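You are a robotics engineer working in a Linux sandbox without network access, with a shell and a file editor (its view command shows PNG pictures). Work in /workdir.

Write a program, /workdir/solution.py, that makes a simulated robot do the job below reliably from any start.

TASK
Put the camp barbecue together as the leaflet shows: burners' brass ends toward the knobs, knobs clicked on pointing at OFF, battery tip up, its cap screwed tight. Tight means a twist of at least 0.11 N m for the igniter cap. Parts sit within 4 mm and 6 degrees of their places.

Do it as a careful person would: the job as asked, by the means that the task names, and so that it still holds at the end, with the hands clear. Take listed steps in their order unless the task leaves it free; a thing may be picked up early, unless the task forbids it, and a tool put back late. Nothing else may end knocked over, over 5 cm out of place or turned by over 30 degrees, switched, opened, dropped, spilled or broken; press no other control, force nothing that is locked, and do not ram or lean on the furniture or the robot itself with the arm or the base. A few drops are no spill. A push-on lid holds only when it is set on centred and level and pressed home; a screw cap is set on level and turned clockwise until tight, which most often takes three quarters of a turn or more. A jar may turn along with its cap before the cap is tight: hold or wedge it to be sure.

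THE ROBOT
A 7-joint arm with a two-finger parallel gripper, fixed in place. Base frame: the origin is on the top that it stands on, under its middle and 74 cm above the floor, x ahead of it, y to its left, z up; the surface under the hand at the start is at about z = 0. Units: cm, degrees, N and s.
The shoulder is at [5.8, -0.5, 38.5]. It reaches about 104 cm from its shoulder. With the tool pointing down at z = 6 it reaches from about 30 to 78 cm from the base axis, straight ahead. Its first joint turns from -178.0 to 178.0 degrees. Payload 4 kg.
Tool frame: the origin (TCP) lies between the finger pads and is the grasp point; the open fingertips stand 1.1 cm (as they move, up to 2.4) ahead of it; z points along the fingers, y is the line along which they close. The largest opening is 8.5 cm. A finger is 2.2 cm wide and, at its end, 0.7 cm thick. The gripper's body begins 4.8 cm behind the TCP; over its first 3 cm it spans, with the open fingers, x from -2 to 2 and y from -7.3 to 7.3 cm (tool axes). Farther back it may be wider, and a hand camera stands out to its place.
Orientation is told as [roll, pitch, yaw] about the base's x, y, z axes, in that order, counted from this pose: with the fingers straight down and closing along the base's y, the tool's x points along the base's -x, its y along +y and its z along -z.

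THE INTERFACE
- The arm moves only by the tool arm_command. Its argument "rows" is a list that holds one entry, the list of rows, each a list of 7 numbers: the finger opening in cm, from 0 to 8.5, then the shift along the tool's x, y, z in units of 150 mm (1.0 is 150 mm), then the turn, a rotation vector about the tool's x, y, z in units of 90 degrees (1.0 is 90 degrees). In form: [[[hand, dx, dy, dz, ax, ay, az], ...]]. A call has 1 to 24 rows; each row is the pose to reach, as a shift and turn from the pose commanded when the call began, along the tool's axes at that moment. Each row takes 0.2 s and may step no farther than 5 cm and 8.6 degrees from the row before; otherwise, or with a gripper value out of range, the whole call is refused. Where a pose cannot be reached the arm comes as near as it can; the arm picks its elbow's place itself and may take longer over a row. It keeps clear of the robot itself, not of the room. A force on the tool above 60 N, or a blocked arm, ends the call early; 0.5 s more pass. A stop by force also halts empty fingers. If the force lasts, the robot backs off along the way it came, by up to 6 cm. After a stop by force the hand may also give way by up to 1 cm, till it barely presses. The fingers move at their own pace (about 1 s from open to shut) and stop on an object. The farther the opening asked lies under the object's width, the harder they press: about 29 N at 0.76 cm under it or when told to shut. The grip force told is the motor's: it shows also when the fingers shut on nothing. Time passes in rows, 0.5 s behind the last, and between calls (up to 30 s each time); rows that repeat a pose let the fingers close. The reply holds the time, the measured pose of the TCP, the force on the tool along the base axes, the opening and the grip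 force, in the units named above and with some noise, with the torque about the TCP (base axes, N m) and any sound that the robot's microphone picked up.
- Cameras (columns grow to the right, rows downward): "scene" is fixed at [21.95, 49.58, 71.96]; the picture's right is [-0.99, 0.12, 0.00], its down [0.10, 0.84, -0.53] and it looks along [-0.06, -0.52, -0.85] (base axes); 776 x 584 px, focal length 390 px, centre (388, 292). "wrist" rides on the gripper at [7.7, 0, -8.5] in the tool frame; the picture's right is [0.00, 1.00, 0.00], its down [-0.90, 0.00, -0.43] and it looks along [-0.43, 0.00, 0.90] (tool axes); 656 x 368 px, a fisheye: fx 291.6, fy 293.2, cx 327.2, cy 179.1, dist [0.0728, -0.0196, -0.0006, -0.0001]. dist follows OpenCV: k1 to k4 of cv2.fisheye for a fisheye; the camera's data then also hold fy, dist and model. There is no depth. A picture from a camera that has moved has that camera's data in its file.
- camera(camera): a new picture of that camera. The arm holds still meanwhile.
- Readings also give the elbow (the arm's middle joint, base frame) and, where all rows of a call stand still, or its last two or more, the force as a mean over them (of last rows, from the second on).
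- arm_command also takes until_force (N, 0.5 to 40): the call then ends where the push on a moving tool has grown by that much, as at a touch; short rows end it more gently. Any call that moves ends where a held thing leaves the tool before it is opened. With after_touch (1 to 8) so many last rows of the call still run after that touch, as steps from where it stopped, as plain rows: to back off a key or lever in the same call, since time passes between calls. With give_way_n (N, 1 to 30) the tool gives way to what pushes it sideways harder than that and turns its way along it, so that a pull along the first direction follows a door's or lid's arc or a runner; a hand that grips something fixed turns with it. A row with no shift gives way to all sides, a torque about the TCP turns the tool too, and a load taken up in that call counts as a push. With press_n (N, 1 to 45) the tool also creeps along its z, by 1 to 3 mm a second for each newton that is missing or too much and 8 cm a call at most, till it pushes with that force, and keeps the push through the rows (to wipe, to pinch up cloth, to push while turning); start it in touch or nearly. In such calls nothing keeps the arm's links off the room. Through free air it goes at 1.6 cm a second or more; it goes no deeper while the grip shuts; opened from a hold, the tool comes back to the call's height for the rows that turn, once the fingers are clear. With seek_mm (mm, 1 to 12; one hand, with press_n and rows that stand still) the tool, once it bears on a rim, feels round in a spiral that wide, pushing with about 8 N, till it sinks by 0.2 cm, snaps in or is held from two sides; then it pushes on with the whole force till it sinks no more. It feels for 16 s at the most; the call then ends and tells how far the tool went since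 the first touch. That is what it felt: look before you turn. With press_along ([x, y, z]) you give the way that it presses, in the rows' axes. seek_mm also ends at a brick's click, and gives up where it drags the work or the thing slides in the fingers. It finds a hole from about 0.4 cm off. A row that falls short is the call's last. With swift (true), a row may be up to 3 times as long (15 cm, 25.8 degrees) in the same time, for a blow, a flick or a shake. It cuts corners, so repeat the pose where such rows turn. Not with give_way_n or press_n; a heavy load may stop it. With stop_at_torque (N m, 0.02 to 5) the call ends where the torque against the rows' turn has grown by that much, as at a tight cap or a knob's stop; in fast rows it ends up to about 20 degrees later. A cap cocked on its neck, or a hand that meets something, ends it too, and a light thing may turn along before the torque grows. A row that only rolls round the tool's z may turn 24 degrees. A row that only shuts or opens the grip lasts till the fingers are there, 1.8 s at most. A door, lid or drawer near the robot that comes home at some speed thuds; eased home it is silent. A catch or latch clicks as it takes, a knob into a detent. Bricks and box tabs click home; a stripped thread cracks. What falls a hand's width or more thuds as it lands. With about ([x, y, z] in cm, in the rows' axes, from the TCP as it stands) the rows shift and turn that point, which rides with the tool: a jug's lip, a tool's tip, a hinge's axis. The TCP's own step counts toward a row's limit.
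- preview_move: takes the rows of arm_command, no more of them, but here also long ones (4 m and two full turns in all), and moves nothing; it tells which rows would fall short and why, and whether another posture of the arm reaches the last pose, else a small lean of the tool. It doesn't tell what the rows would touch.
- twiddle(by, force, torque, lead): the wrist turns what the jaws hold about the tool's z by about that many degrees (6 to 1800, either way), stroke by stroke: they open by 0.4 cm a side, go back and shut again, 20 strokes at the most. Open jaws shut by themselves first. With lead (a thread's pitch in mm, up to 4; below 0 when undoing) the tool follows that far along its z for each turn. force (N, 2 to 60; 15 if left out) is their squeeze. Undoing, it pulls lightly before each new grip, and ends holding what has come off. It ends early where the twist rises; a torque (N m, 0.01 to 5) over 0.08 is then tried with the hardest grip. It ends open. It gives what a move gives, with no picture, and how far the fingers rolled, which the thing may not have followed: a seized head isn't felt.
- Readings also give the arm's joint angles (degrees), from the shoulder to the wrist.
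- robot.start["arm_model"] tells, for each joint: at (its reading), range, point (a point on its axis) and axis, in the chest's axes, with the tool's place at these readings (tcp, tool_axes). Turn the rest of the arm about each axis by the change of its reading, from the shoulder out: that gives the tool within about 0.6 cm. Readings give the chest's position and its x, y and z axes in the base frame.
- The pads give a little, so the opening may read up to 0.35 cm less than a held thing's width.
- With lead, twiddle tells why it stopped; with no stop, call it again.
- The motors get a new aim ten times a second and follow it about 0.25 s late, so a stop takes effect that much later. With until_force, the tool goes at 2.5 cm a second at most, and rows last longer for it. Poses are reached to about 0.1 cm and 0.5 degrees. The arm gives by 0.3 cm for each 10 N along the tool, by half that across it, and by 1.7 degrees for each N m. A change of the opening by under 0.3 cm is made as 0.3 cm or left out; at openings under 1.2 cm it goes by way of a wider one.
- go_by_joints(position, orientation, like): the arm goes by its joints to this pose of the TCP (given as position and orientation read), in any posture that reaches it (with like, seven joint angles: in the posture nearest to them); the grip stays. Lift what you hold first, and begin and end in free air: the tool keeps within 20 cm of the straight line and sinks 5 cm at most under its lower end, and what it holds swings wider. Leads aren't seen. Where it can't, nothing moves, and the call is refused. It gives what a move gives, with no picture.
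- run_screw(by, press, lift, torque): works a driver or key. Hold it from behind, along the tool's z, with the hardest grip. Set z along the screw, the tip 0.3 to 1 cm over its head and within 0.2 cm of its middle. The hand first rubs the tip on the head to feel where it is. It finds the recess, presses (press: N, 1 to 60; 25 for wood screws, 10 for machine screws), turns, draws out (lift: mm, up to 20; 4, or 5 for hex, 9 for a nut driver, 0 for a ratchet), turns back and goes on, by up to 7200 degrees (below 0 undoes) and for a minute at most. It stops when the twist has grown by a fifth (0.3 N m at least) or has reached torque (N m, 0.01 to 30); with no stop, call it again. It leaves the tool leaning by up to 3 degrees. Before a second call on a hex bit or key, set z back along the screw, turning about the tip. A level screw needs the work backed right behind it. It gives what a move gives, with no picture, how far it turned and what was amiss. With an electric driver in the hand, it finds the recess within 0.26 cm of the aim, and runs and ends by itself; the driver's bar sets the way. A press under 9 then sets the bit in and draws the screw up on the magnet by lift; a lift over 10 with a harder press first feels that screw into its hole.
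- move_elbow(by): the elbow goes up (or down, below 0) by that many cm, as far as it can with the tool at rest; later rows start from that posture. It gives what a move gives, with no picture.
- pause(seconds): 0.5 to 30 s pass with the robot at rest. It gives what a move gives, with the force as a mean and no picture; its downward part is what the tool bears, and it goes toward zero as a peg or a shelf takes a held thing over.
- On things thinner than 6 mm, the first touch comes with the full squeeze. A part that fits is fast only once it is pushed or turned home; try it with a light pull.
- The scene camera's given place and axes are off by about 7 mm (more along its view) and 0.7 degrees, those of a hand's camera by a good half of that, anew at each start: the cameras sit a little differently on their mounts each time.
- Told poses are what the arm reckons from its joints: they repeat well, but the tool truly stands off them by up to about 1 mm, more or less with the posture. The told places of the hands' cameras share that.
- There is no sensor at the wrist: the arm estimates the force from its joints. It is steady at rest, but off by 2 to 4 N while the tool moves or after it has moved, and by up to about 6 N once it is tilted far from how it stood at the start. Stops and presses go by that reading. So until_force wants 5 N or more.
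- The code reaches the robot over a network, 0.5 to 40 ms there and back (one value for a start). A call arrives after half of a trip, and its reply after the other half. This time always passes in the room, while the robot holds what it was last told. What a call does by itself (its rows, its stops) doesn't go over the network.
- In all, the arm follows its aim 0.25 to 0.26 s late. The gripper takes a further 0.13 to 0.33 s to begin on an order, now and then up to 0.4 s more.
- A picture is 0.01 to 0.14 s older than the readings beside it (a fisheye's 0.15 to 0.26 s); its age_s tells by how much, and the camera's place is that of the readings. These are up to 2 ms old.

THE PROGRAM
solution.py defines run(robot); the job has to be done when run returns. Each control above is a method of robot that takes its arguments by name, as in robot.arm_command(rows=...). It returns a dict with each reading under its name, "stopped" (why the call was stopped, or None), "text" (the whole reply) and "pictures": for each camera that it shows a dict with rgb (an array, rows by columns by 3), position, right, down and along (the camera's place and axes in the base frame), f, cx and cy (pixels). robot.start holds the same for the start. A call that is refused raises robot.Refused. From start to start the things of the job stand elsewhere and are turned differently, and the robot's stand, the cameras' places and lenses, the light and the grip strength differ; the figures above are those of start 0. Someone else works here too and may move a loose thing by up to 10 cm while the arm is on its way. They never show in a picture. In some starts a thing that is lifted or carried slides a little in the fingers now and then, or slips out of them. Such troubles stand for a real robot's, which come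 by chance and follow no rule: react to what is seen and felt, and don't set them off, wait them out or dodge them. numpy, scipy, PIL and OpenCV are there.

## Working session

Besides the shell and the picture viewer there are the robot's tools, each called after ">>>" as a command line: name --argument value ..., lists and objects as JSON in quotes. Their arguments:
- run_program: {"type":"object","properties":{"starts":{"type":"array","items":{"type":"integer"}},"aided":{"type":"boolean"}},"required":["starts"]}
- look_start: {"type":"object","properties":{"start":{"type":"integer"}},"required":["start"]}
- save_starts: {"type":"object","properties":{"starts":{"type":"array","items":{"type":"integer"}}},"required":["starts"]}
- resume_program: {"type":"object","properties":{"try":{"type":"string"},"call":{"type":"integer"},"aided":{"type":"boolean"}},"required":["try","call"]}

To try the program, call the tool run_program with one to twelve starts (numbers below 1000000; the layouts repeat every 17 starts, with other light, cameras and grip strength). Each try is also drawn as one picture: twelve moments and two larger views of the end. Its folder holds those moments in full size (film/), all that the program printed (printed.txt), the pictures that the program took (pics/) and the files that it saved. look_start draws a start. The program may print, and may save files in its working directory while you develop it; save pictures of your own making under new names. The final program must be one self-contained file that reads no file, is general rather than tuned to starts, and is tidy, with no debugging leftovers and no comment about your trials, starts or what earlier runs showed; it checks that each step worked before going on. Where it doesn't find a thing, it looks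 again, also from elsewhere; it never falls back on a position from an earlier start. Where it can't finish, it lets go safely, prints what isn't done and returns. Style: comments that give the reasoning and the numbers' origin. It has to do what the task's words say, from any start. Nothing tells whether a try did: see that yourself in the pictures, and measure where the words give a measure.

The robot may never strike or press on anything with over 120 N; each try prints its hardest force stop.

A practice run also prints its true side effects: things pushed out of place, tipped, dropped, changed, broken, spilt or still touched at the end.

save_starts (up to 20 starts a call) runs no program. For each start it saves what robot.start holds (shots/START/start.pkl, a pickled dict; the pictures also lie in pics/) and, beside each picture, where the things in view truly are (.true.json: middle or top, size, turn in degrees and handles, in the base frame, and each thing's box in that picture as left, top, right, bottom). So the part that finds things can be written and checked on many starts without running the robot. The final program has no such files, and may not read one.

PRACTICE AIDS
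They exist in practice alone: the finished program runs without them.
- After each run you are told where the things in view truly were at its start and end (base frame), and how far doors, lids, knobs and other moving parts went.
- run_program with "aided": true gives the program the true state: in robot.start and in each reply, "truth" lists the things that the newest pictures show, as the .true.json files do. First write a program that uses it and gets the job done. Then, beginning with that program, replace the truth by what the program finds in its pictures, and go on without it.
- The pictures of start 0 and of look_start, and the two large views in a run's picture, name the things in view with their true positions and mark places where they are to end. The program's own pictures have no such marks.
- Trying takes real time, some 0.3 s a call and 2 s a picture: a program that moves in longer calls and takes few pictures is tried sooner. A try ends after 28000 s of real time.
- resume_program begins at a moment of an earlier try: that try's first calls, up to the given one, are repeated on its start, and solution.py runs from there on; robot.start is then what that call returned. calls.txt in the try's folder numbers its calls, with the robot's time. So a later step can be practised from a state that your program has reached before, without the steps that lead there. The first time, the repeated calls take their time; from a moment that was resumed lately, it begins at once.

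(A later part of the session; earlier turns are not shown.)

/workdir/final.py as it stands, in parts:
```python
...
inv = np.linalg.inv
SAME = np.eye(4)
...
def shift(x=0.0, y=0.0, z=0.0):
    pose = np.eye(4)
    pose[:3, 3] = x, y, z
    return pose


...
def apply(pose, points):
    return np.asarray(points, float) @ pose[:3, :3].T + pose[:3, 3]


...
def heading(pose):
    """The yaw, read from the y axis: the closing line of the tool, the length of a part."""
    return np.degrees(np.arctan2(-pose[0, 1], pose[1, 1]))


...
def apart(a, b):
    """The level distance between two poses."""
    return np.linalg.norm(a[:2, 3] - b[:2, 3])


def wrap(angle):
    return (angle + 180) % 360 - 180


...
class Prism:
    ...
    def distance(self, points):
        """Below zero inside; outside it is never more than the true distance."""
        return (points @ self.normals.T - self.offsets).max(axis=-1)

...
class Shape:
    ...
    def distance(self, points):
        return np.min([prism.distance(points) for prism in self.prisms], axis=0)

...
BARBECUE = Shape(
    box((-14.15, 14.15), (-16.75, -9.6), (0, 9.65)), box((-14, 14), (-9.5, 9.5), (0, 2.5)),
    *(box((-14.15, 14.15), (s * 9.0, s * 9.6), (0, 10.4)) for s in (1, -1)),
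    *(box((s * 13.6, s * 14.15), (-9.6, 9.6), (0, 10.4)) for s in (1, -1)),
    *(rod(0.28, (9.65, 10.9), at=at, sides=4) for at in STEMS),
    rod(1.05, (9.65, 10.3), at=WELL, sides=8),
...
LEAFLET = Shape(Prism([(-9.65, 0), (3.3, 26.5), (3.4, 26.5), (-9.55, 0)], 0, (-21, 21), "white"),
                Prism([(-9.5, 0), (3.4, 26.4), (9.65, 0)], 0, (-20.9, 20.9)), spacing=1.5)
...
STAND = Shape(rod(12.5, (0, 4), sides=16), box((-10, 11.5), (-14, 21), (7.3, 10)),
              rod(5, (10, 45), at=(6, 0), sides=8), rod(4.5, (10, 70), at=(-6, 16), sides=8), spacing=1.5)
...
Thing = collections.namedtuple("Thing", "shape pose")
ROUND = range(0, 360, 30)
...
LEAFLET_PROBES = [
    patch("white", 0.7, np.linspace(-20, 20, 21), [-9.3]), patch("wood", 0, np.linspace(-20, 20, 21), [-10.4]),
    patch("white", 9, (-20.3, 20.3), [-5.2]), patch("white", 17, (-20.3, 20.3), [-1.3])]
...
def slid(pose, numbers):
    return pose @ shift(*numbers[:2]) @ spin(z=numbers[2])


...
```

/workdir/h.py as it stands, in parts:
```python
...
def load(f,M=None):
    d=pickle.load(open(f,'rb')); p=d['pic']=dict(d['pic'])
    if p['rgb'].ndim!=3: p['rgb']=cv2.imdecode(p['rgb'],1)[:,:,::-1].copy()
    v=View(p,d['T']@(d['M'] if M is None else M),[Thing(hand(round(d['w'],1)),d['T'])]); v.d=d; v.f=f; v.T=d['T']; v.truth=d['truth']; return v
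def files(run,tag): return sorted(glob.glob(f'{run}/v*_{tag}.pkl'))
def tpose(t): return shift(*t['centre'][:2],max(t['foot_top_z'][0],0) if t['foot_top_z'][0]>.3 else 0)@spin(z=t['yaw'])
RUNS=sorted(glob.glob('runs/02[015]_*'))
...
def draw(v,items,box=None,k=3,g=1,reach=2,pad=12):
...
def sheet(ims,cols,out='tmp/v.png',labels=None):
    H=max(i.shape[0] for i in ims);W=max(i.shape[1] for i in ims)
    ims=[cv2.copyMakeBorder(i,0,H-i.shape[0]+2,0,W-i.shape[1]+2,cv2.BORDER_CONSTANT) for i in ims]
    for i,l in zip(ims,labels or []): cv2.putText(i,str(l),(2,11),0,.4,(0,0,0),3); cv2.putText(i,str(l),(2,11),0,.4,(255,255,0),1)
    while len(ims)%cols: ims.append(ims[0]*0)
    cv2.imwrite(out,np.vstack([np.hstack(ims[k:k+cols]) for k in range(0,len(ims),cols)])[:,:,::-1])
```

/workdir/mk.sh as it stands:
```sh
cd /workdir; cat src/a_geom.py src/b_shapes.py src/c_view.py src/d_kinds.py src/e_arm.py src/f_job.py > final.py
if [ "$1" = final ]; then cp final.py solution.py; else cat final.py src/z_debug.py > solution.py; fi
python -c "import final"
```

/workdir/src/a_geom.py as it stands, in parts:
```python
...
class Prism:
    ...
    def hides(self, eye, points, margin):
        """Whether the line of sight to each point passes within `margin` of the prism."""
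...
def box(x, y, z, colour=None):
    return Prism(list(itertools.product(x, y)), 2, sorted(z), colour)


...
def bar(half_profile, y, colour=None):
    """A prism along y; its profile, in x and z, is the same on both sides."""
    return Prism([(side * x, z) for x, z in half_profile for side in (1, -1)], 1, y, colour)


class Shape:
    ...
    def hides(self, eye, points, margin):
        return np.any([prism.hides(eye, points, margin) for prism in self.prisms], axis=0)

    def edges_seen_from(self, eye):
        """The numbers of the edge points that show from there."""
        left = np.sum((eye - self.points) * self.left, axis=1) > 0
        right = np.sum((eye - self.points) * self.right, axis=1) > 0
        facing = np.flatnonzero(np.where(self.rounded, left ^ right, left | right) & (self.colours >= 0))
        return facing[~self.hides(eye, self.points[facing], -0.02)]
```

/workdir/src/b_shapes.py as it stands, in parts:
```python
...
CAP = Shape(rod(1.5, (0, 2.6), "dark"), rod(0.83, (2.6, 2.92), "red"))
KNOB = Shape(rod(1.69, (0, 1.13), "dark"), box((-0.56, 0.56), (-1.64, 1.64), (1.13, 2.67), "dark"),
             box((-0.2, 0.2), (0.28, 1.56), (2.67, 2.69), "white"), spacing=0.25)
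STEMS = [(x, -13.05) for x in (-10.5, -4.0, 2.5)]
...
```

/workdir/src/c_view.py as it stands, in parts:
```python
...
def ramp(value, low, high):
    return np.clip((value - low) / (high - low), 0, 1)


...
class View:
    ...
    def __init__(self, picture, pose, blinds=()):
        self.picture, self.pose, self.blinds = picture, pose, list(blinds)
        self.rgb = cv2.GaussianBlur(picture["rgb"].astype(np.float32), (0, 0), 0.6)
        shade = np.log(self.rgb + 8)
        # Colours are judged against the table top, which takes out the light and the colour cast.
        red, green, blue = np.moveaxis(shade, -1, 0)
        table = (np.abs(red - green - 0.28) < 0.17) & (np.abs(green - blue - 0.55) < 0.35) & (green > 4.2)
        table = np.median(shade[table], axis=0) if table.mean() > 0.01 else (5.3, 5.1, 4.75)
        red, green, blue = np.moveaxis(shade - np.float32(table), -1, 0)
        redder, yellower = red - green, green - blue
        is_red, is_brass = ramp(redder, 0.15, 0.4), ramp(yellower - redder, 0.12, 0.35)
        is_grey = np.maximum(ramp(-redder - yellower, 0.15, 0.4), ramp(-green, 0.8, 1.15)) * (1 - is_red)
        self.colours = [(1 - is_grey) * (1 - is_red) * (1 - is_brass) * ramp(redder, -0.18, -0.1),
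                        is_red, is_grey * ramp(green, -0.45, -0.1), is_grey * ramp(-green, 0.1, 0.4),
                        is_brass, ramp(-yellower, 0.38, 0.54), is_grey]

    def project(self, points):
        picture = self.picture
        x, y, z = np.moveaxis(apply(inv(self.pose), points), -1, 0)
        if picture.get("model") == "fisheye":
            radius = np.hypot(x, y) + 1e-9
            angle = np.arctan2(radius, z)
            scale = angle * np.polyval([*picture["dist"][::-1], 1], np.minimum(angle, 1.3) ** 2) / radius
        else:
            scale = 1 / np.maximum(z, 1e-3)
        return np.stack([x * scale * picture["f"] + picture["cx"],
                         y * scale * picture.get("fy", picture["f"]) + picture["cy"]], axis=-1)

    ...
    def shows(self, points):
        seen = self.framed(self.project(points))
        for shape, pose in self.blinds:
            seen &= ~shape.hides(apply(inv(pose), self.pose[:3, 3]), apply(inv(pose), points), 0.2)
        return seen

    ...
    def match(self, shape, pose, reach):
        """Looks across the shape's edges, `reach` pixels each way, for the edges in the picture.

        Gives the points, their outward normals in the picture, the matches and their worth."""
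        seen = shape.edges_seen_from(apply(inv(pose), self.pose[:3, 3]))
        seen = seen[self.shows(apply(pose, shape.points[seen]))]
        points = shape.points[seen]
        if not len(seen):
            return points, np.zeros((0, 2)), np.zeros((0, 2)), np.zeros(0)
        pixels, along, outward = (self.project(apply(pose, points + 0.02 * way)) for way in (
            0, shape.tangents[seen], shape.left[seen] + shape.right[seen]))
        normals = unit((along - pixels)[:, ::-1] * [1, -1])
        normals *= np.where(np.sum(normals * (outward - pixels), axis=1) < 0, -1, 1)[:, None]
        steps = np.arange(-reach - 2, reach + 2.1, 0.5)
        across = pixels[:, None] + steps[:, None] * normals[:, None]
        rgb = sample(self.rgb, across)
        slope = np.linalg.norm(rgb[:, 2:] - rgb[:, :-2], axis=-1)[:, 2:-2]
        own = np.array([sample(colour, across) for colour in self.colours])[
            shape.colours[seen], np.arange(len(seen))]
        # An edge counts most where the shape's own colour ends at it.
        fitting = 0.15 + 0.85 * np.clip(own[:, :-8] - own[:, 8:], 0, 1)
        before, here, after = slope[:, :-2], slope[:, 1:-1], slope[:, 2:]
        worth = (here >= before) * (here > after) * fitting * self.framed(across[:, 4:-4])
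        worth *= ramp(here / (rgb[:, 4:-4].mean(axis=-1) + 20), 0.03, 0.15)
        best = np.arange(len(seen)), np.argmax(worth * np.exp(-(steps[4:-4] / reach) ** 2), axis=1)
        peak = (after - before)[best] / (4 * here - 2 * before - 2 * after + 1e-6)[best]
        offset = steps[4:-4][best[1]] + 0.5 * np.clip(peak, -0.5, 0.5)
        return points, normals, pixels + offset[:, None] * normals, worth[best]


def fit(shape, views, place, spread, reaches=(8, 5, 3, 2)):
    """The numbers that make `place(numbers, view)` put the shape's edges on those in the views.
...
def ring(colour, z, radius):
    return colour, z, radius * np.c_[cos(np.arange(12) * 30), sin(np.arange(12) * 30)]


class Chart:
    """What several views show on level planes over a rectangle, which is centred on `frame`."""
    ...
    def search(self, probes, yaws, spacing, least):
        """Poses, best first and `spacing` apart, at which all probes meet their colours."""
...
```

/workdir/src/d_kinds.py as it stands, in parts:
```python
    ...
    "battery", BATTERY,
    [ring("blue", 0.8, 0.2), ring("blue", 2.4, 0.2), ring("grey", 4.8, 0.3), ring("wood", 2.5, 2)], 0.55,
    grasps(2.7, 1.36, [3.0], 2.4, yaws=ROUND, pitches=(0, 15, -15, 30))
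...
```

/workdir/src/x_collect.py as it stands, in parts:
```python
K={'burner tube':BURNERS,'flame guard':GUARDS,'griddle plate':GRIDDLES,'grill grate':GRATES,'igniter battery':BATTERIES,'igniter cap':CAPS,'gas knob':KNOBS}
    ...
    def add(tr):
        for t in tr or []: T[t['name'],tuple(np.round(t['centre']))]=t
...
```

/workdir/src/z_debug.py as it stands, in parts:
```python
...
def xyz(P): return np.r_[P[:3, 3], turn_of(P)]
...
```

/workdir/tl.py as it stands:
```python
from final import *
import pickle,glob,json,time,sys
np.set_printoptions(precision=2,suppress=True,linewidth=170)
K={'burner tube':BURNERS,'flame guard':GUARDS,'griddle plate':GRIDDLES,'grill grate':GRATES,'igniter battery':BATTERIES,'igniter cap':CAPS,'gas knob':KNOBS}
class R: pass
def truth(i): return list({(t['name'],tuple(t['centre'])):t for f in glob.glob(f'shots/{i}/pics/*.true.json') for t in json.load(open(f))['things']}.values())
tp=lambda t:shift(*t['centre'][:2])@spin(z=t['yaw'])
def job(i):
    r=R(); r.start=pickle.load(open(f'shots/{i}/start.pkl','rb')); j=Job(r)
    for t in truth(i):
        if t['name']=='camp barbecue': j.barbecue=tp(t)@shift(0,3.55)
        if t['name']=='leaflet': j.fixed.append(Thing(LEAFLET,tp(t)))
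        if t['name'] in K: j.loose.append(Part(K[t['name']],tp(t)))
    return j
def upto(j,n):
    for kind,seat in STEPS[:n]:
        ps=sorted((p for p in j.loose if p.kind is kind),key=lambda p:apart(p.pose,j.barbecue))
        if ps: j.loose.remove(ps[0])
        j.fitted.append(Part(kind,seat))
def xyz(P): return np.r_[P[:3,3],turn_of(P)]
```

View /workdir/tmp/v.png

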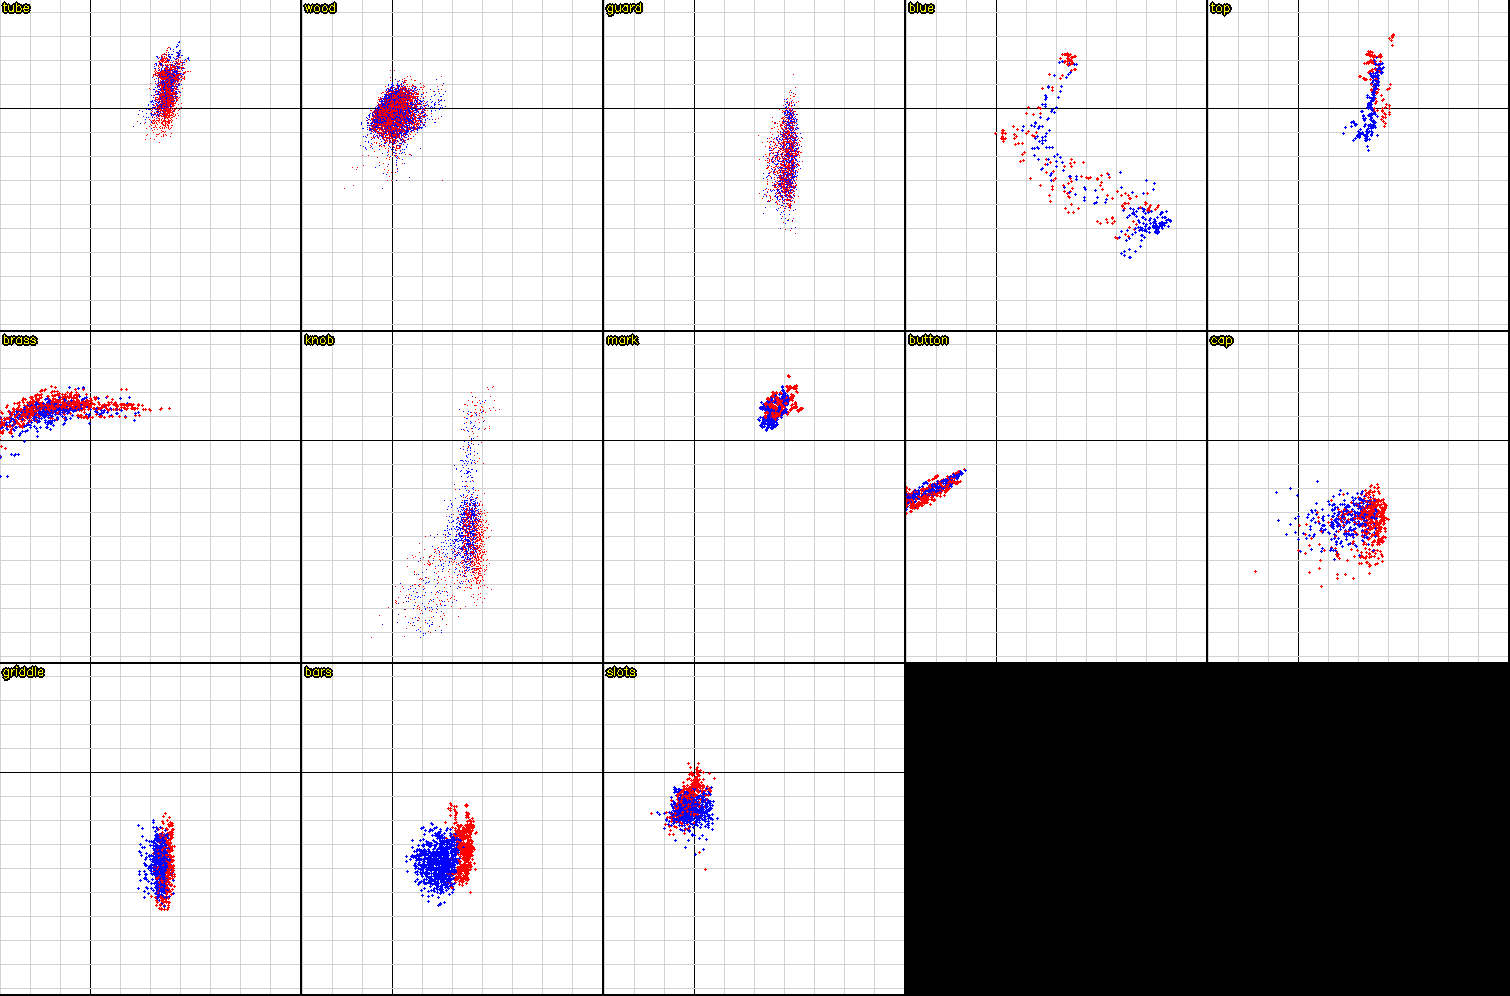

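```bash
cd /workdir; python - <<'E'
s=open('src/c_view.py').read()
a=s.index('        redder, yellower = red - green'); b=s.index('    def project')
s=s[:a]+'''        redder, yellower = red - green, green - blue
        is_red, is_brass = ramp(redder, 0.15, 0.4), ramp(yellower - redder, 0.12, 0.3)
        # Where red is clipped, it is taken to fade with the yellow, as it does on shiny wood.
        redder = np.where(self.rgb[..., 0] > 245, np.maximum(redder, np.minimum(0.6 * yellower, 0)), redder)
        # Steel and black plastic are 0.5 less saturated than the wood; thin bars make up by darkness.
        is_grey = ramp(0.4 * np.maximum(-green - 0.2, 0) - redder - yellower, 0.22, 0.42) * (1 - is_red)
        self.colours = [(1 - is_grey) * (1 - is_red) * (1 - is_brass),
                        is_red, is_grey * ramp(green, -0.45, -0.1), is_grey * ramp(-green, 0.1, 0.4),
                        is_brass, ramp(-yellower, 0.38, 0.54), is_grey]

'''+s[b:]
open('src/c_view.py','w').write(s)
E
sh mk.sh; cat > tmp/sv.py <<'E'
import sys; sys.path.insert(0,'/workdir')
from h import *
def cands(kind,chart,least=.4):
    span = 360 / len(kind.turns)
    yaws = [0] if kind.turns is ROUND else np.arange(0, span, 30 / kind.shape.radius)
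    for pose, score in chart.search(kind.probes, yaws, 2.5, least):
        points = apply(pose, kind.shape.points[::5])
        views = sorted(chart.views, key=lambda view: apart(view.pose, pose) - 100 * view.shows(points).mean())
        numbers, share = fit(kind.shape, views[:2], lambda numbers, _: slid(pose, numbers),[0.5, 0.5, 0.01 if kind.turns is ROUND else 8], (6, 4, 3, 2))
        yield score,share,slid(pose,numbers)
def one(run):
    V=[load(f) for f in files(run,'survey')[:6]]; B=V[0].d['B']; out=[]
    for v in V: v.blinds.append(Thing(BARBECUE,B))
    T=list({(t['name'],tuple(np.round(t['centre']))):t for v in V for t in v.truth}.values())
    chart=Chart(V,B@shift(3,-6),(80,38),.33)
    lf=[tp(t) for t in T if t['name']=='leaflet'][0]
    o=[(round(float(s),2),round(apart(p,lf),1),round(wrap(heading(p)-heading(lf)))) for p,s in chart.search(LEAFLET_PROBES,np.arange(-40,41,2),50,.4)[:2]]
    out.append(('leaf',run,o))
    things=[Thing(K[t['name']].shape,tp(t)) for t in T if t['name'] in K]+[Thing(LEAFLET,lf),Thing(STAND,SAME),Thing(BARBECUE,B)]
    for name,kind in K.items():
        ts=[tp(t) for t in T if t['name']==name]; got=set()
        for s,q,P in cands(kind,chart):
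            i=min(range(len(ts)),key=lambda i:apart(ts[i],P)); e=xyz(inv(ts[i])@P)[[0,1,5]]; span=360/len(kind.turns); e[2]=(e[2]+span/2)%span-span/2
            core=apply(P,.8*kind.shape.points); hit=[o for o in things if o.shape.distance(apply(inv(o.pose),core)).min()<=0]
            ok=apart(ts[i],P)<1 and i not in got
            if ok: got.add(i)
            out.append((name,run,ok,s,q,e,len(hit),xyz(inv(B)@P)[:2]))
        if len(got)<len(ts): out.append(('miss',run,name))
    return out
if __name__=='__main__':
    import multiprocessing as mp
    O=sum(mp.Pool(2).map(one,RUNS),[]); pickle.dump(O,open('tmp/sv.pkl','wb'))
    print([o[1:] for o in O if o[0]=='miss']); print(*[(o[1][9:],o[2]) for o in O if o[0]=='leaf'])
    for name in K:
        t=[o for o in O if o[0]==name and o[2]]; print(name,len(t),'max err',np.abs([o[5] for o in t]).max(0))
        print('   true low ',*['%s:%.2f/%.2f'%(o[1][14:],o[3],o[4]) for o in sorted(t,key=lambda o:o[3]+o[4])[:7]])
        for free in (1,0):
            print('   false',['on thing','free'][free],*['%s:%.2f/%.2f%s'%(o[1][14:],o[3],o[4],o[7].round()) for o in sorted([o for o in O if o[0]==name and not o[2] and (o[6]==0)==free],key=lambda o:-o[3]-o[4])[:5]])
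E
export OMP_NUM_THREADS=1 OPENBLAS_NUM_THREADS=1; time python tmp/sv.py
```

```text
multiprocessing.pool.RemoteTraceback: 
"""
Traceback (most recent call last):
  File "/workdir/tmp/sv.py", line 16, in one
    lf=[tp(t) for t in T if t['name']=='leaflet'][0]
       ~~~~~~~~~~~~~~~~~~~~~~~~~~~~~~~~~~~~~~~~~~^^^
IndexError: list index out of range
"""

The above exception was the direct cause of the following exception:

Traceback (most recent call last):
  File "/workdir/tmp/sv.py", line 32, in <module>
    O=sum(mp.Pool(2).map(one,RUNS),[]); pickle.dump(O,open('tmp/sv.pkl','wb'))
          ~~~~~~~~~~~~~~^^^^^^^^^^
IndexError: list index out of range

real	0m23.407s
user	0m42.551s
sys	0m0.547s
```

```bash
cd /workdir; python - <<'E'
import json,glob,pickle,numpy as np
T={i:{} for i in range(17)}
for i in range(77):
    for f in glob.glob(f'shots/{i}/pics/*.true.json'):
        for t in json.load(open(f))['things']: T[i%17][t['name'],tuple(np.round(t['centre'],0))]=t
for f in glob.glob('runs/02*/v0[01]*_survey.pkl')+glob.glob('runs/02*/v00*_measure*.pkl'):
    i=int(f.split('start')[1].split('/')[0])%17
    for t in pickle.load(open(f,'rb'))['truth']:
        if t['name'] in('leaflet','battery block') and not any(k[0]==t['name'] for k in T[i]): T[i][t['name'],0]=t
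for i in T: print(i,len(T[i]),[(t['centre'][:2],t['yaw']) for k,t in T[i].items() if k[0] in('leaflet','battery block')])
pickle.dump({i:list(T[i].values()) for i in T},open('tmp/layouts.pkl','wb'))
E
sed -i "s/^def truth(i):.*/LAY=pickle.load(open('\/workdir\/tmp\/layouts.pkl','rb'))\ndef truth(i): return LAY[i%17]/" tl.py
sed -i "s/    lf=\[tp(t) for t in T if/    lf=[tp(t) for t in truth(int(run[14:])) if/" tmp/sv.py; export OMP_NUM_THREADS=1 OPENBLAS_NUM_THREADS=1; time python tmp/sv.py
```

```text
0 17 [([30.1, 9.5], 135.0), ([51.8, -52.7], 124.0)]
1 17 [([71.7, -45.2], 133.0), ([33.6, 13.1], 135.0)]
2 18 [([30.1, 9.6], 135.0), ([54.7, -51.7], 134.0)]
3 18 [([53.9, -41.7], 138.0), ([30.0, 16.6], 135.0)]
4 17 [([30.0, 16.6], 135.0), ([60.2, -42.8], 131.0)]
5 17 [([23.0, 9.6], 135.0), ([61.7, -47.9], 130.0)]
6 17 [([60.8, -43.4], 144.0), ([30.1, 16.6], 135.0)]
7 17 [([30.1, 9.6], 135.0), ([66.6, -49.8], 132.0)]
8 17 [([26.5, 20.2], 135.0), ([47.9, -40.4], 131.0)]
9 18 [([64.2, -39.2], 140.0), ([30.0, 16.6], 135.0)]
10 16 [([56.5, -49.6], 140.0)]
11 17 [([30.1, 16.6], 135.0), ([60.2, -43.4], 142.0)]
12 17 [([23.0, 9.6], 135.0), ([54.8, -52.1], 144.0)]
13 17 [([56.8, -50.3], 135.0), ([23.0, 9.6], 135.0)]
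14 17 [([23.0, 9.6], 135.0), ([58.1, -46.7], 135.0)]
15 17 [([62.7, -42.9], 138.0), ([30.0, 16.6], 135.0)]
16 17 [([62.9, -41.8], 138.0), ([30.0, 16.6], 135.0)]
[]
('start0', [(0.85, np.float64(3.0), 0), (0.64, np.float64(53.0), 2)]) ('start6', [(0.93, np.float64(8.3), -1), (0.63, np.float64(93.4), -23)]) ('start1', [(0.92, np.float64(0.4), -1), (0.55, np.float64(95.5), 11)]) ('start13', [(0.94, np.float64(6.0), -1), (0.58, np.float64(106.7), 1)]) ('start14', [(0.97, np.float64(0.4), 1), (0.63, np.float64(95.6), 1)]) ('start2', [(0.9, np.float64(1.4), -1), (0.65, np.float64(53.4), -17)]) ('start4', [(0.81, np.float64(2.9), -2), (0.64, np.float64(103.7), 4)]) ('start5', [(0.98, np.float64(3.1), 0), (0.63, np.float64(102.1), 36)]) ('start22', [(0.99, np.float64(0.7), 0), (0.63, np.float64(102.3), 20)]) ('start23', [(0.92, np.float64(8.3), -1), (0.65, np.float64(98.4), -13)]) ('start28', [(0.88, np.float64(2.7), -4), (0.75, np.float64(103.6), -26)]) ('start33', [(0.88, np.float64(9.0), 1), (0.7, np.float64(107.4), -7)]) ('start38', [(0.86, np.float64(0.8), 0), (0.63, np.float64(103.5), 4)]) ('start47', [(0.96, np.float64(3.6), -1), (0.64, np.float64(97.6), -1)]) ('start53', [(0.98, np.float64(0.7), -1), (0.66, np.float64(49.9), -9)]) ('start56', [(0.96, np.float64(2.3), -1), (0.62, np.float64(109.6), 11)]) ('start59', [(0.87, np.float64(4.4), 0), (0.65, np.float64(52.1), -8)]) ('start63', [(0.87, np.float64(0.3), -2), (0.66, np.float64(106.9), -8)]) ('start73', [(0.95, np.float64(4.6), -1), (0.63, np.float64(100.5), -25)]) ('start9', [(0.9, np.float64(5.8), -1), (0.52, np.float64(105.7), 27)])
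burner tube 60 max err [0.25 0.19 2.55]
   true low  13:0.68/0.22 47:0.86/0.40 63:0.91/0.42 0:0.93/0.45 59:0.96/0.44 22:0.91/0.49 47:0.99/0.45
   false free
   false on thing 2:0.73/0.21[ 29. -14.] 73:0.72/0.21[ 29. -16.] 5:0.73/0.20[ 29. -16.] 33:0.73/0.19[ 28. -16.] 53:0.70/0.22[ 28. -17.]
flame guard 60 max err [0.26 0.19 1.24]
   true low  56:0.92/0.40 47:0.97/0.55 59:0.98/0.53 13:0.97/0.56 59:0.98/0.55 28:0.98/0.56 63:0.99/0.56
   false free 28:0.83/0.53[ 57. -22.] 0:0.82/0.53[ 57. -12.] 14:0.81/0.53[57. -8.] 6:0.80/0.53[ 57. -20.] 23:0.79/0.53[ 57. -20.]
   false on thing 59:0.78/0.33[ 40. -11.] 56:0.80/0.30[49. -6.] 56:0.77/0.31[ 60. -11.] 73:0.78/0.30[ 60. -11.] 13:0.77/0.26[-28. -24.]
griddle plate 20 max err [0.14 0.37 1.05]
   true low  56:0.98/0.44 1:0.99/0.44 59:0.97/0.48 33:0.99/0.49 73:0.98/0.49 22:0.99/0.50 28:0.97/0.52
   false free 5:0.82/0.28[-57. -19.] 6:0.82/0.27[-49. -16.] 23:0.81/0.27[-49. -16.] 22:0.79/0.27[-57. -19.] 6:0.82/0.22[-57. -18.]
   false on thing 14:0.83/0.60[-37. -10.] 53:0.85/0.56[-56.  -5.] 9:0.86/0.54[-40. -11.] 5:0.84/0.56[-37. -17.] 28:0.87/0.52[-35. -14.]
grill grate 40 max err [0.28 0.36 1.01]
   true low  1:0.88/0.55 1:0.92/0.55 4:0.92/0.56 63:0.93/0.55 38:0.92/0.56 56:0.89/0.61 9:0.93/0.58
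   false free
   false on thing 14:0.92/0.66[-59. -19.] 73:0.89/0.62[-37. -15.] 5:0.90/0.61[-37. -15.] 73:0.88/0.61[-36. -20.] 14:0.91/0.58[-53. -21.]
igniter battery 20 max err [ 0.13  0.37 14.79]
   true low  1:0.55/0.44 13:0.58/0.41 59:0.62/0.47 47:0.63/0.50 4:0.66/0.56 63:0.76/0.48 38:0.67/0.59
   false free 2:0.51/0.10[63. 27.] 53:0.45/0.12[59. 28.] 2:0.51/0.06[52. 32.] 73:0.43/0.14[53. 20.] 9:0.43/0.13[53. 31.]
   false on thing 28:0.49/0.18[ 45. -24.] 38:0.43/0.23[ 48. -23.] 4:0.41/0.24[ 48. -23.] 59:0.46/0.19[ 46. -13.] 2:0.53/0.11[ 46. -18.]
igniter cap 20 max err [ 0.14  0.23 12.34]
   true low  56:0.81/0.56 73:0.87/0.61 1:0.81/0.74 13:0.83/0.73 47:0.82/0.77 38:0.84/0.75 22:0.81/0.80
   false free 33:0.40/0.12[-43.  26.]
   false on thing 9:0.53/0.23[-32.   4.] 4:0.52/0.21[-31.  10.] 33:0.53/0.19[-34.   7.] 5:0.53/0.19[-38.   1.] 63:0.49/0.22[-33.  14.]
gas knob 60 max err [ 0.24  0.25 10.72]
   true low  56:0.83/0.45 56:0.83/0.49 73:0.88/0.45 56:0.88/0.47 22:0.95/0.55 13:0.93/0.58 73:0.93/0.57
   false free 56:0.66/0.24[-71. -24.] 73:0.61/0.28[-71. -23.] 38:0.60/0.26[-71. -21.] 33:0.62/0.23[-71. -23.] 9:0.56/0.29[-72. -21.]
   false on thing 6:0.68/0.18[ 66. -19.] 63:0.64/0.21[15. 13.] 2:0.67/0.16[65. -9.] 53:0.67/0.15[65. -9.] 14:0.65/0.17[64. -2.]
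real	0m34.418s
user	1m2.028s
sys	0m0.698s
```

```bash
cd /workdir; cat > tmp/ins.py <<'E'
import sys; sys.path.insert(0,'/workdir'); sys.path.insert(0,'/workdir/tmp')
from h import *
from sv import cands
def target(v):
    T=[t for t in v.truth if t['name'] in K and t['foot_top_z'][0]<.3 and t['tilt']<5]
    a=apply(v.T,(0,0,v.T[2,3]/-v.T[2,2])); return min(T,key=lambda t:np.linalg.norm(a[:2]-t['centre'][:2])-(3 if 'griddle' in t['name'] else 0))
def one(run):
    out=[]; rng=np.random.default_rng(0)
    for f in files(run,'inspect')[:16]:
        v=load(f); t=target(v); kind=K[t['name']]; P0=tp(t); size=kind.shape.radius+3
        chart=Chart([v],slid(P0,rng.normal(size=3)*[.2,.2,2]),(size,size),.2); c=[c for c in cands(kind,chart,.3) if apart(c[2],P0)<1.5]
        if not c: out.append(('miss',f,t['name'])); continue
        s,q,P=c[0]; e=xyz(inv(P0)@P)[[0,1,5]]; span=360/len(kind.turns); e[2]=(e[2]+span/2)%span-span/2
        out.append((t['name'],f,s,q,e,P))
    return out
if __name__=='__main__':
    import multiprocessing as mp
    O=sum(mp.Pool(2).map(one,RUNS),[]); pickle.dump(O,open('tmp/ins.pkl','wb'))
    print([o[1:] for o in O if o[0]=='miss'])
    nm=lambda o:o[1][14:].replace('_inspect.pkl','')
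    for name in K:
        t=[o for o in O if o[0]==name]; E=np.array([o[4] for o in t]); print(name,len(t),'mean',E.mean(0),'std',E.std(0),'max err',np.abs(E).max(0))
        print('   true low ',*['%s:%.2f/%.2f'%(nm(o),o[2],o[3]) for o in sorted(t,key=lambda o:o[2]+o[3])[:7]])
        print('   worst ',*['%s:%s'%(nm(o),o[4]) for o in sorted(t,key=lambda o:-np.abs(o[4]*[1,1,.05*(K[name].turns is not ROUND)]).max())[:4]])
E
export OMP_NUM_THREADS=1 OPENBLAS_NUM_THREADS=1; time python tmp/ins.py
```

```text
[('runs/021_start4/v064_inspect.pkl', 'igniter battery'), ('runs/021_start4/v097_inspect.pkl', 'igniter battery'), ('runs/025_start23/v019_inspect.pkl', 'igniter battery'), ('runs/025_start28/v019_inspect.pkl', 'igniter battery'), ('runs/025_start47/v019_inspect.pkl', 'igniter battery'), ('runs/025_start53/v018_inspect.pkl', 'igniter battery'), ('runs/025_start59/v019_inspect.pkl', 'igniter battery'), ('runs/025_start9/v018_inspect.pkl', 'igniter battery')]
burner tube 60 mean [ 0.03  0.04 -0.29] std [0.14 0.09 0.66] max err [0.47 0.46 2.4 ]
   true low  33/v013:0.93/0.31 63/v013:1.00/0.32 1/v027:0.97/0.34 4/v019:0.98/0.36 47/v013:0.91/0.44 1/v011:0.99/0.37 63/v012:1.00/0.37
   worst  63/v011:[0.47 0.05 0.39] 1/v011:[ 0.47 -0.01  0.13] 4/v019:[ 0.01  0.46 -0.24] 1/v027:[-0.07  0.43 -0.  ]
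flame guard 63 mean [-0.01  0.01 -0.23] std [0.08 0.05 0.43] max err [0.25 0.16 1.26]
   true low  59/v014:1.00/0.59 56/v014:1.00/0.59 38/v016:1.00/0.59 47/v016:1.00/0.60 2/v023:1.00/0.61 63/v014:1.00/0.62 5/v023:1.00/0.63
   worst  59/v014:[-0.25 -0.03  0.44] 59/v015:[-0.25 -0.14 -0.12] 59/v016:[-0.23 -0.03  0.15] 14/v055:[ 0.17 -0.06 -0.45]
griddle plate 18 mean [-0.05  0.02 -0.25] std [0.05 0.08 0.43] max err [0.13 0.27 1.15]
   true low  22/v017:0.98/0.55 59/v017:1.00/0.56 63/v017:1.00/0.56 4/v035:1.00/0.57 56/v017:1.00/0.57 28/v017:1.00/0.58 33/v017:1.00/0.58
   worst  59/v017:[-0.12  0.27  0.45] 33/v017:[-0.13  0.12 -0.06] 14/v083:[-0.13 -0.02 -0.69] 56/v017:[-0.08 -0.11 -1.15]
grill grate 20 mean [-0.02  0.02 -0.21] std [0.05 0.1  0.39] max err [0.18 0.35 0.87]
   true low  1/v057:0.89/0.65 56/v018:0.97/0.78 63/v018:1.00/0.75 59/v018:0.99/0.76 47/v018:1.00/0.76 0/v039:1.00/0.78 4/v049:0.99/0.79
   worst  59/v018:[-0.06  0.35  0.07] 14/v087:[-0.18  0.14 -0.83] 0/v039:[-0.01 -0.13  0.12] 63/v018:[ 0.03  0.12 -0.23]
igniter battery 15 mean [0.03 0.04 0.22] std [0.06 0.04 1.62] max err [0.12 0.1  3.92]
   true low  4/v086:0.34/0.50 4/v108:0.32/0.53 4/v075:0.35/0.53 63/v019:0.36/0.55 4/v119:0.40/0.51 4/v053:0.42/0.54 2/v070:0.64/0.57
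   worst  38/v019:[ 0.12  0.1  -1.49] 56/v019:[ 0.08  0.1  -1.49] 73/v019:[ 0.06  0.1  -1.49] 33/v018:[ 0.1  -0.01  0.7 ]
igniter cap 16 mean [-0.02 -0.03  0.07] std [0.08 0.09 0.78] max err [0.17 0.3  1.49]
   true low  38/v020:1.00/0.73 0/v063:1.00/0.74 22/v020:0.98/0.77 28/v020:1.00/0.75 56/v020:1.00/0.75 59/v020:1.00/0.75 6/v070:1.00/0.76
   worst  59/v020:[-0.05 -0.3   0.44] 22/v020:[-0.17  0.01  0.44] 14/v105:[-0.16 -0.05  0.53] 38/v020:[ 0.13 -0.01  0.44]
gas knob 51 mean [-0.    0.02 -1.48] std [0.08 0.07 2.61] max err [0.36 0.23 5.16]
   true low  23/v021:0.99/0.54 22/v021:0.99/0.56 59/v021:0.98/0.56 33/v020:0.98/0.57 56/v023:0.99/0.56 56/v022:0.98/0.59 23/v022:1.00/0.58
   worst  59/v021:[ 0.36 -0.09 -3.71] 23/v021:[ 0.05 -0.   -5.16] 59/v023:[-0.14  0.23 -2.15] 2/v082:[ 0.08 -0.01  4.62]
real	0m14.261s
user	0m25.694s
sys	0m0.419s
```

```bash
cd /workdir; cat > tmp/ins2.py <<'E'
import sys; sys.path.insert(0,'/workdir')
from h import *
O=pickle.load(open('tmp/ins.pkl','rb')); name=sys.argv[1]; k=int(sys.argv[2]); n=int(sys.argv[3])
t=sorted([o for o in O if o[0]==name],key=lambda o:-np.abs(o[4]*[1,1,.1]).max())[:n]
sheet([draw(load(o[1]),[(K[name].shape,o[5])],k=k,pad=6,g=.7) for o in t],int(sys.argv[4]),labels=[o[1][14:-12]+str(o[4].round(1)) for o in t])
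E
python tmp/ins2.py 'gas knob' 6 15 5; cp tmp/v.png tmp/v1.png;  python tmp/ins2.py 'burner tube' 3 6 6
```

```text
(no output)
```

View /workdir/tmp/v1.png

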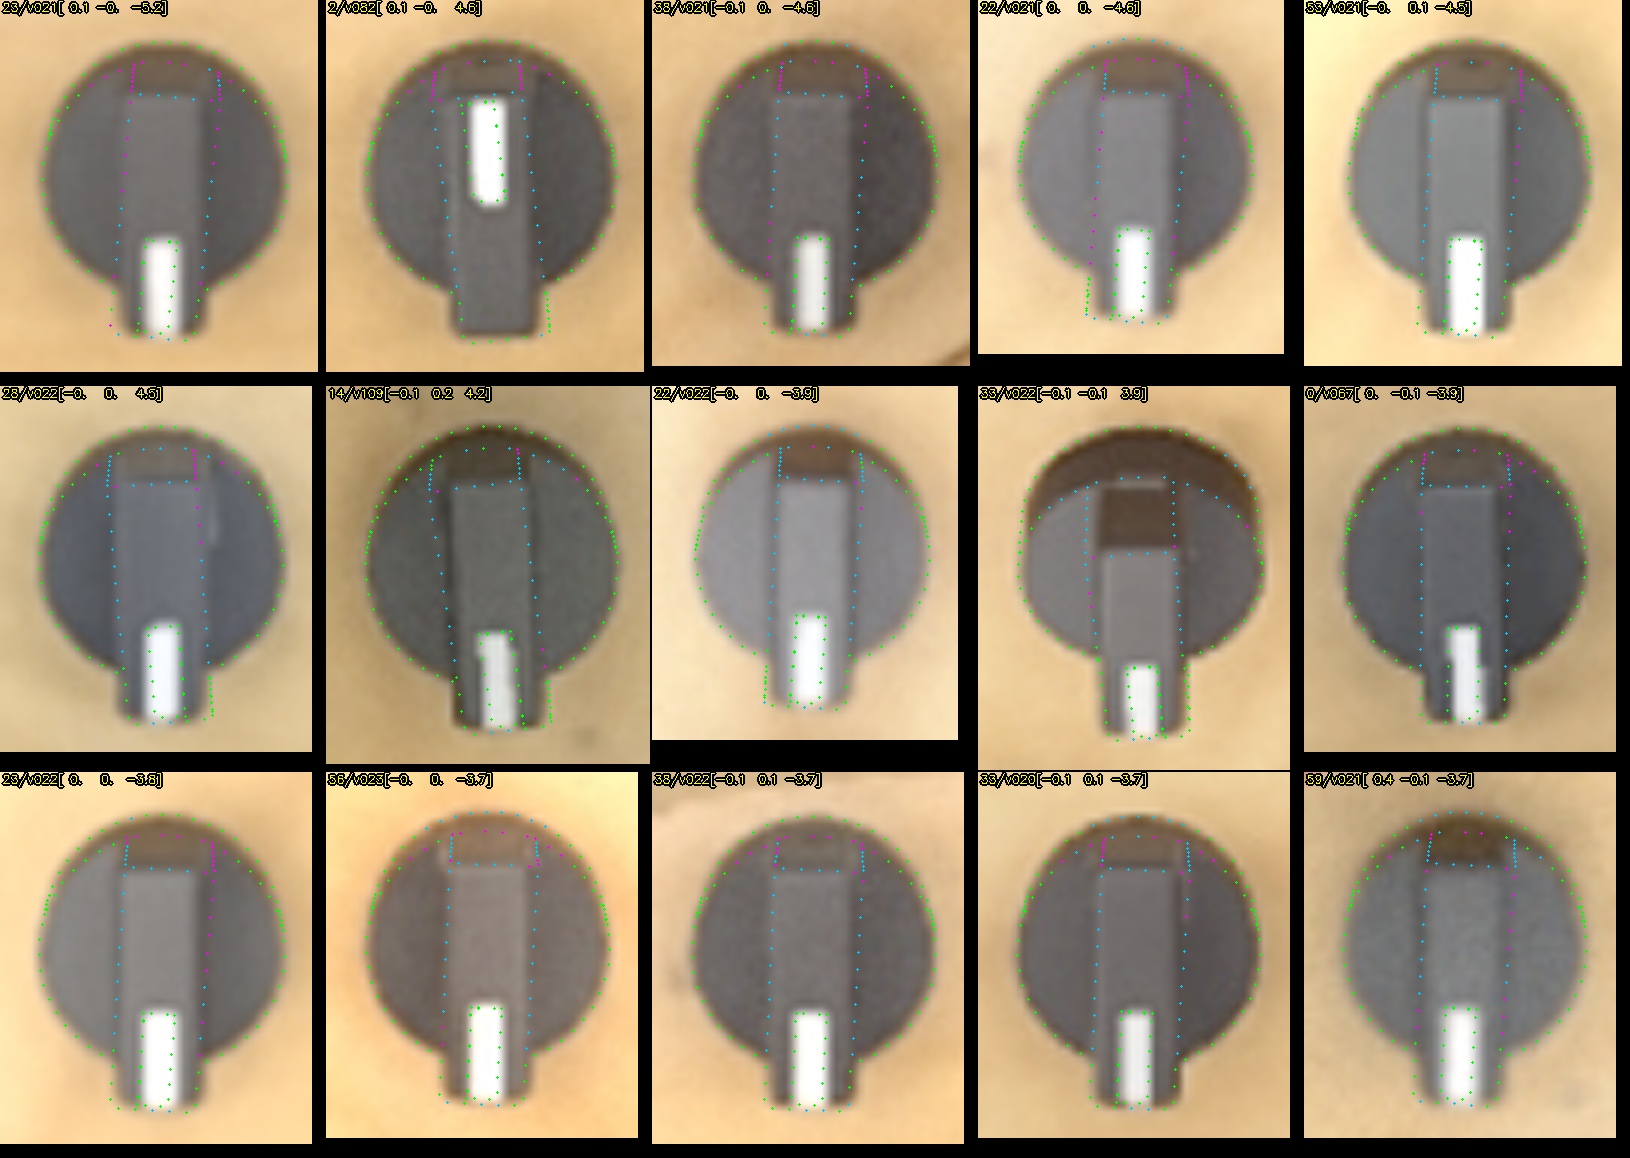

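View /workdir/tmp/v.png

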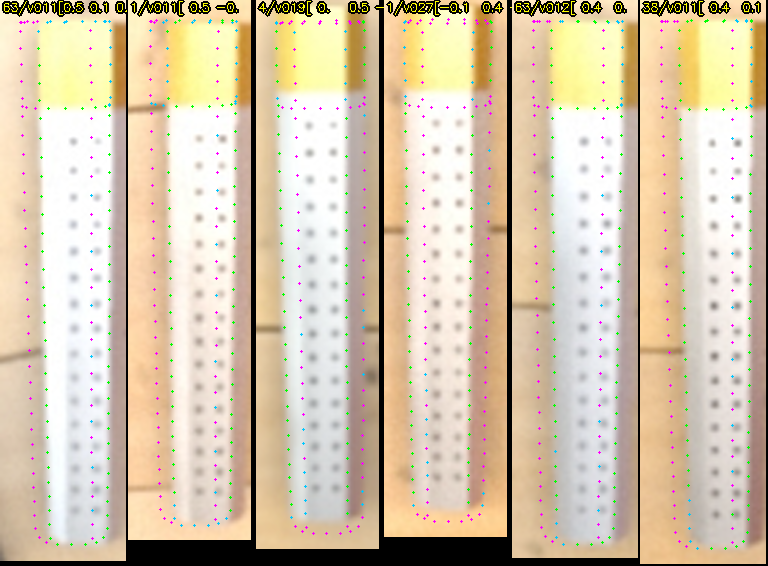

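```bash
cd /workdir; python - <<'E'
import re
def sub(f,a,b):
    s=open(f).read(); assert a in s,a; open(f,'w').write(s.replace(a,b))
sub('src/a_geom.py','''        """The numbers of the edge points that show from there."""''','''        """The numbers of the edge points that show from there, and which lie between two faces that show."""''')
sub('src/a_geom.py','''        return facing[~self.hides(eye, self.points[facing], -0.02)]''','''        return facing[~self.hides(eye, self.points[facing], -0.02)], left & right''')
sub('src/c_view.py','''        seen = shape.edges_seen_from(''','''        seen, creases = shape.edges_seen_from(''')
sub('src/c_view.py','''        # An edge counts most where the shape's own colour ends at it.
        fitting = 0.15 + 0.85 * np.clip(own[:, :-8] - own[:, 8:], 0, 1)''','''        # An outline counts most where the shape's own colour ends; a crease has it on both sides.
        inside, outside = own[:, :-8], own[:, 8:]
        fitting = np.where(creases[seen, None], 0.3 * inside * outside, 0.15 + 0.85 * ramp(inside - outside, 0, 1))''')
sub('src/b_shapes.py','''box((-0.56, 0.56), (-1.64, 1.64), (1.13, 2.67), "dark"),
             box((-0.2, 0.2), (0.28, 1.56)''','''bar([(0.54, 1.13), (0.47, 2.67)], (-1.62, 1.62), "dark"),
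             box((-0.23, 0.23), (0.28, 1.56)''')
sub('src/d_kinds.py','''[ring("blue", 0.8, 0.2), ring("blue", 2.4, 0.2), ring("grey", 4.8, 0.3), ring("wood", 2.5, 2)]''','''[ring("blue", 0.2, 0.2), ring("grey", 0.4, 0.2), ring("grey", 4.8, 0.3), ring("wood", 2.5, 2)]''')
sub('tmp/sv.py','(6, 4, 3, 2)','(9, 6, 4, 3, 2)')
E
sh mk.sh; export OMP_NUM_THREADS=1 OPENBLAS_NUM_THREADS=1; time python tmp/ins.py; python tmp/sv.py | tail -n +3
```

```text
[('runs/025_start23/v019_inspect.pkl', 'igniter battery'), ('runs/025_start28/v019_inspect.pkl', 'igniter battery'), ('runs/025_start47/v019_inspect.pkl', 'igniter battery'), ('runs/025_start53/v018_inspect.pkl', 'igniter battery'), ('runs/025_start59/v019_inspect.pkl', 'igniter battery'), ('runs/025_start9/v018_inspect.pkl', 'igniter battery')]
burner tube 60 mean [ 0.04  0.04 -0.69] std [0.12 0.05 1.04] max err [0.28 0.15 2.75]
   true low  1/v027:0.97/0.21 1/v023:0.96/0.22 33/v013:0.93/0.25 14/v019:0.94/0.25 47/v012:0.99/0.21 38/v013:0.98/0.24 2/v011:0.98/0.24
   worst  63/v013:[ 0.28  0.01 -2.11] 4/v015:[ 0.26  0.03 -1.93] 2/v011:[ 0.26  0.07 -2.25] 0/v011:[-0.25 -0.03  2.14]
flame guard 63 mean [-0.01  0.01 -0.23] std [0.08 0.05 0.44] max err [0.25 0.16 1.26]
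   true low  47/v016:1.00/0.58 56/v014:1.00/0.59 38/v016:1.00/0.60 59/v014:1.00/0.60 1/v043:1.00/0.61 1/v035:1.00/0.61 14/v023:1.00/0.61
   worst  59/v014:[-0.25 -0.04  0.44] 59/v015:[-0.25 -0.14 -0.12] 59/v016:[-0.23 -0.03  0.15] 14/v055:[ 0.17 -0.06 -0.45]
griddle plate 18 mean [-0.05  0.02 -0.24] std [0.05 0.08 0.43] max err [0.14 0.26 1.15]
   true low  47/v017:1.00/0.55 22/v017:0.98/0.58 1/v047:1.00/0.58 59/v017:1.00/0.58 33/v017:1.00/0.58 23/v017:1.00/0.59 63/v017:1.00/0.59
   worst  59/v017:[-0.12  0.26  0.47] 33/v017:[-0.14  0.13  0.01] 14/v083:[-0.12 -0.02 -0.69] 56/v017:[-0.08 -0.11 -1.15]
grill grate 20 mean [-0.02  0.02 -0.21] std [0.05 0.1  0.39] max err [0.18 0.35 0.88]
   true low  1/v057:0.89/0.49 56/v018:0.97/0.67 6/v052:0.99/0.66 38/v018:1.00/0.66 47/v018:1.00/0.67 4/v049:0.99/0.69 73/v018:0.99/0.69
   worst  59/v018:[-0.06  0.35  0.06] 14/v087:[-0.18  0.12 -0.82] 0/v039:[-0.01 -0.14  0.13] 63/v018:[ 0.03  0.11 -0.22]
igniter battery 17 mean [0.02 0.04 0.35] std [0.05 0.04 1.66] max err [0.12 0.1  3.92]
   true low  4/v064:0.56/0.34 4/v097:0.54/0.37 4/v086:0.65/0.35 4/v075:0.63/0.38 4/v108:0.64/0.38 63/v019:0.68/0.38 4/v119:0.69/0.37
   worst  38/v019:[ 0.12  0.1  -1.49] 56/v019:[ 0.07  0.1  -1.49] 33/v018:[ 0.1  -0.01  0.7 ] 73/v019:[ 0.05  0.1  -1.49]
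igniter cap 16 mean [-0.02 -0.03  0.07] std [0.08 0.09 0.78] max err [0.15 0.3  1.49]
   true low  38/v020:1.00/0.62 33/v019:1.00/0.64 22/v020:0.98/0.66 47/v020:1.00/0.65 6/v070:1.00/0.65 56/v020:1.00/0.66 63/v020:1.00/0.67
   worst  59/v020:[-0.05 -0.3   0.44] 22/v020:[-0.15  0.01  0.44] 14/v105:[-0.15 -0.04  0.53] 38/v020:[ 0.14 -0.02  0.44]
gas knob 51 mean [0.01 0.02 2.34] std [0.08 0.07 3.38] max err [0.37 0.24 9.58]
   true low  5/v076:0.89/0.49 56/v022:0.98/0.41 22/v021:0.97/0.43 6/v074:0.97/0.44 14/v109:0.99/0.43 33/v022:0.97/0.44 63/v021:0.97/0.47
   worst  14/v109:[-0.06  0.16  9.58] 6/v074:[0.07 0.04 8.21] 0/v071:[ 0.07 -0.1   7.48] 2/v082:[ 0.06 -0.02  7.41]
burner tube 60 max err [0.19 0.29 2.49]
   true low  13:0.68/0.17 47:0.86/0.24 63:0.91/0.23 13:0.91/0.24 22:0.91/0.25 22:0.93/0.28 22:0.93/0.28
   false free
   false on thing 2:0.73/0.13[ 29. -14.] 73:0.72/0.13[ 29. -16.] 38:0.73/0.11[ 29. -14.] 73:0.71/0.13[ 24. -18.] 5:0.73/0.12[ 29. -16.]
flame guard 60 max err [0.24 0.28 1.4 ]
   true low  56:0.92/0.27 59:0.98/0.43 1:0.96/0.46 22:0.93/0.49 73:0.93/0.49 56:0.97/0.46 56:0.96/0.48
   false free 9:0.82/0.58[60. -8.] 5:0.81/0.42[ 62. -16.] 73:0.80/0.41[ 62. -15.] 38:0.81/0.40[ 64. -13.] 28:0.83/0.37[ 57. -22.]
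   false on thing 59:0.78/0.32[ 40. -11.] 56:0.80/0.19[49. -6.] 47:0.77/0.15[-62. -22.] 13:0.77/0.12[-28. -24.]
griddle plate 20 max err [0.13 0.37 1.06]
   true low  1:0.99/0.37 56:0.98/0.43 13:0.98/0.45 38:0.97/0.47 73:0.98/0.46 59:0.97/0.47 47:0.98/0.46
   false free 5:0.82/0.27[-57. -19.] 0:0.81/0.26[-50.  -0.] 6:0.82/0.23[-49. -16.] 23:0.81/0.24[-49. -16.] 22:0.79/0.24[-57. -19.]
   false on thing 9:0.94/0.41[-58. -16.] 53:0.85/0.49[-56.  -5.] 28:0.94/0.40[-54. -12.] 4:0.93/0.40[-57.  -7.] 0:0.92/0.41[-52.  -6.]
grill grate 40 max err [0.24 0.36 1.32]
   true low  1:0.88/0.47 56:0.89/0.47 4:0.92/0.49 1:0.92/0.49 38:0.92/0.51 63:0.93/0.52 38:0.95/0.53
   false free
   false on thing 14:0.92/0.65[-57. -20.] 5:0.88/0.67[-57. -13.] 53:0.89/0.64[-56.  -5.] 2:0.89/0.63[-56.  -5.] 5:0.90/0.52[-37. -15.]
igniter battery 20 max err [ 0.12  0.37 14.79]
   true low  1:0.67/0.35 13:0.72/0.30 47:0.75/0.38 59:0.78/0.36 63:0.85/0.37 4:0.81/0.43 38:0.80/0.45
   false free 53:0.52/0.18[59. 29.] 5:0.53/0.13[65. 31.] 9:0.52/0.13[52. 32.] 5:0.52/0.12[53. 20.] 22:0.58/0.05[63. 29.]
   false on thing 38:0.59/0.18[ 48. -23.] 4:0.58/0.18[ 48. -23.] 59:0.58/0.18[ 46. -13.] 2:0.63/0.10[ 46. -18.] 6:0.62/0.11[ 45. -20.]
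igniter cap 20 max err [ 0.15  0.24 12.34]
   true low  56:0.81/0.45 73:0.87/0.51 1:0.81/0.59 13:0.83/0.58 47:0.82/0.60 59:0.88/0.57 38:0.84/0.61
   false free 33:0.40/0.09[-43.  26.]
   false on thing 9:0.53/0.16[-32.   4.] 14:0.51/0.17[-34.   3.] 5:0.53/0.15[-38.   1.] 13:0.51/0.17[-37.   5.] 33:0.53/0.14[-34.   7.]
gas knob 60 max err [ 0.24  0.3  19.72]
   true low  56:0.86/0.30 56:0.83/0.34 56:0.83/0.37 73:0.93/0.44 1:0.93/0.44 73:0.89/0.49 13:0.94/0.44
   false free 56:0.66/0.22[-71. -24.] 73:0.61/0.23[-71. -23.] 33:0.62/0.21[-71. -23.] 38:0.59/0.22[-71. -21.] 9:0.57/0.24[-72. -22.]
   false on thing 23:0.67/0.13[ 66. -19.] 6:0.66/0.13[ 66. -19.] 63:0.63/0.15[15. 13.] 53:0.66/0.12[65. -9.] 23:0.67/0.11[ 53. -21.]
real	0m16.111s
user	0m29.212s
sys	0m0.295s
```

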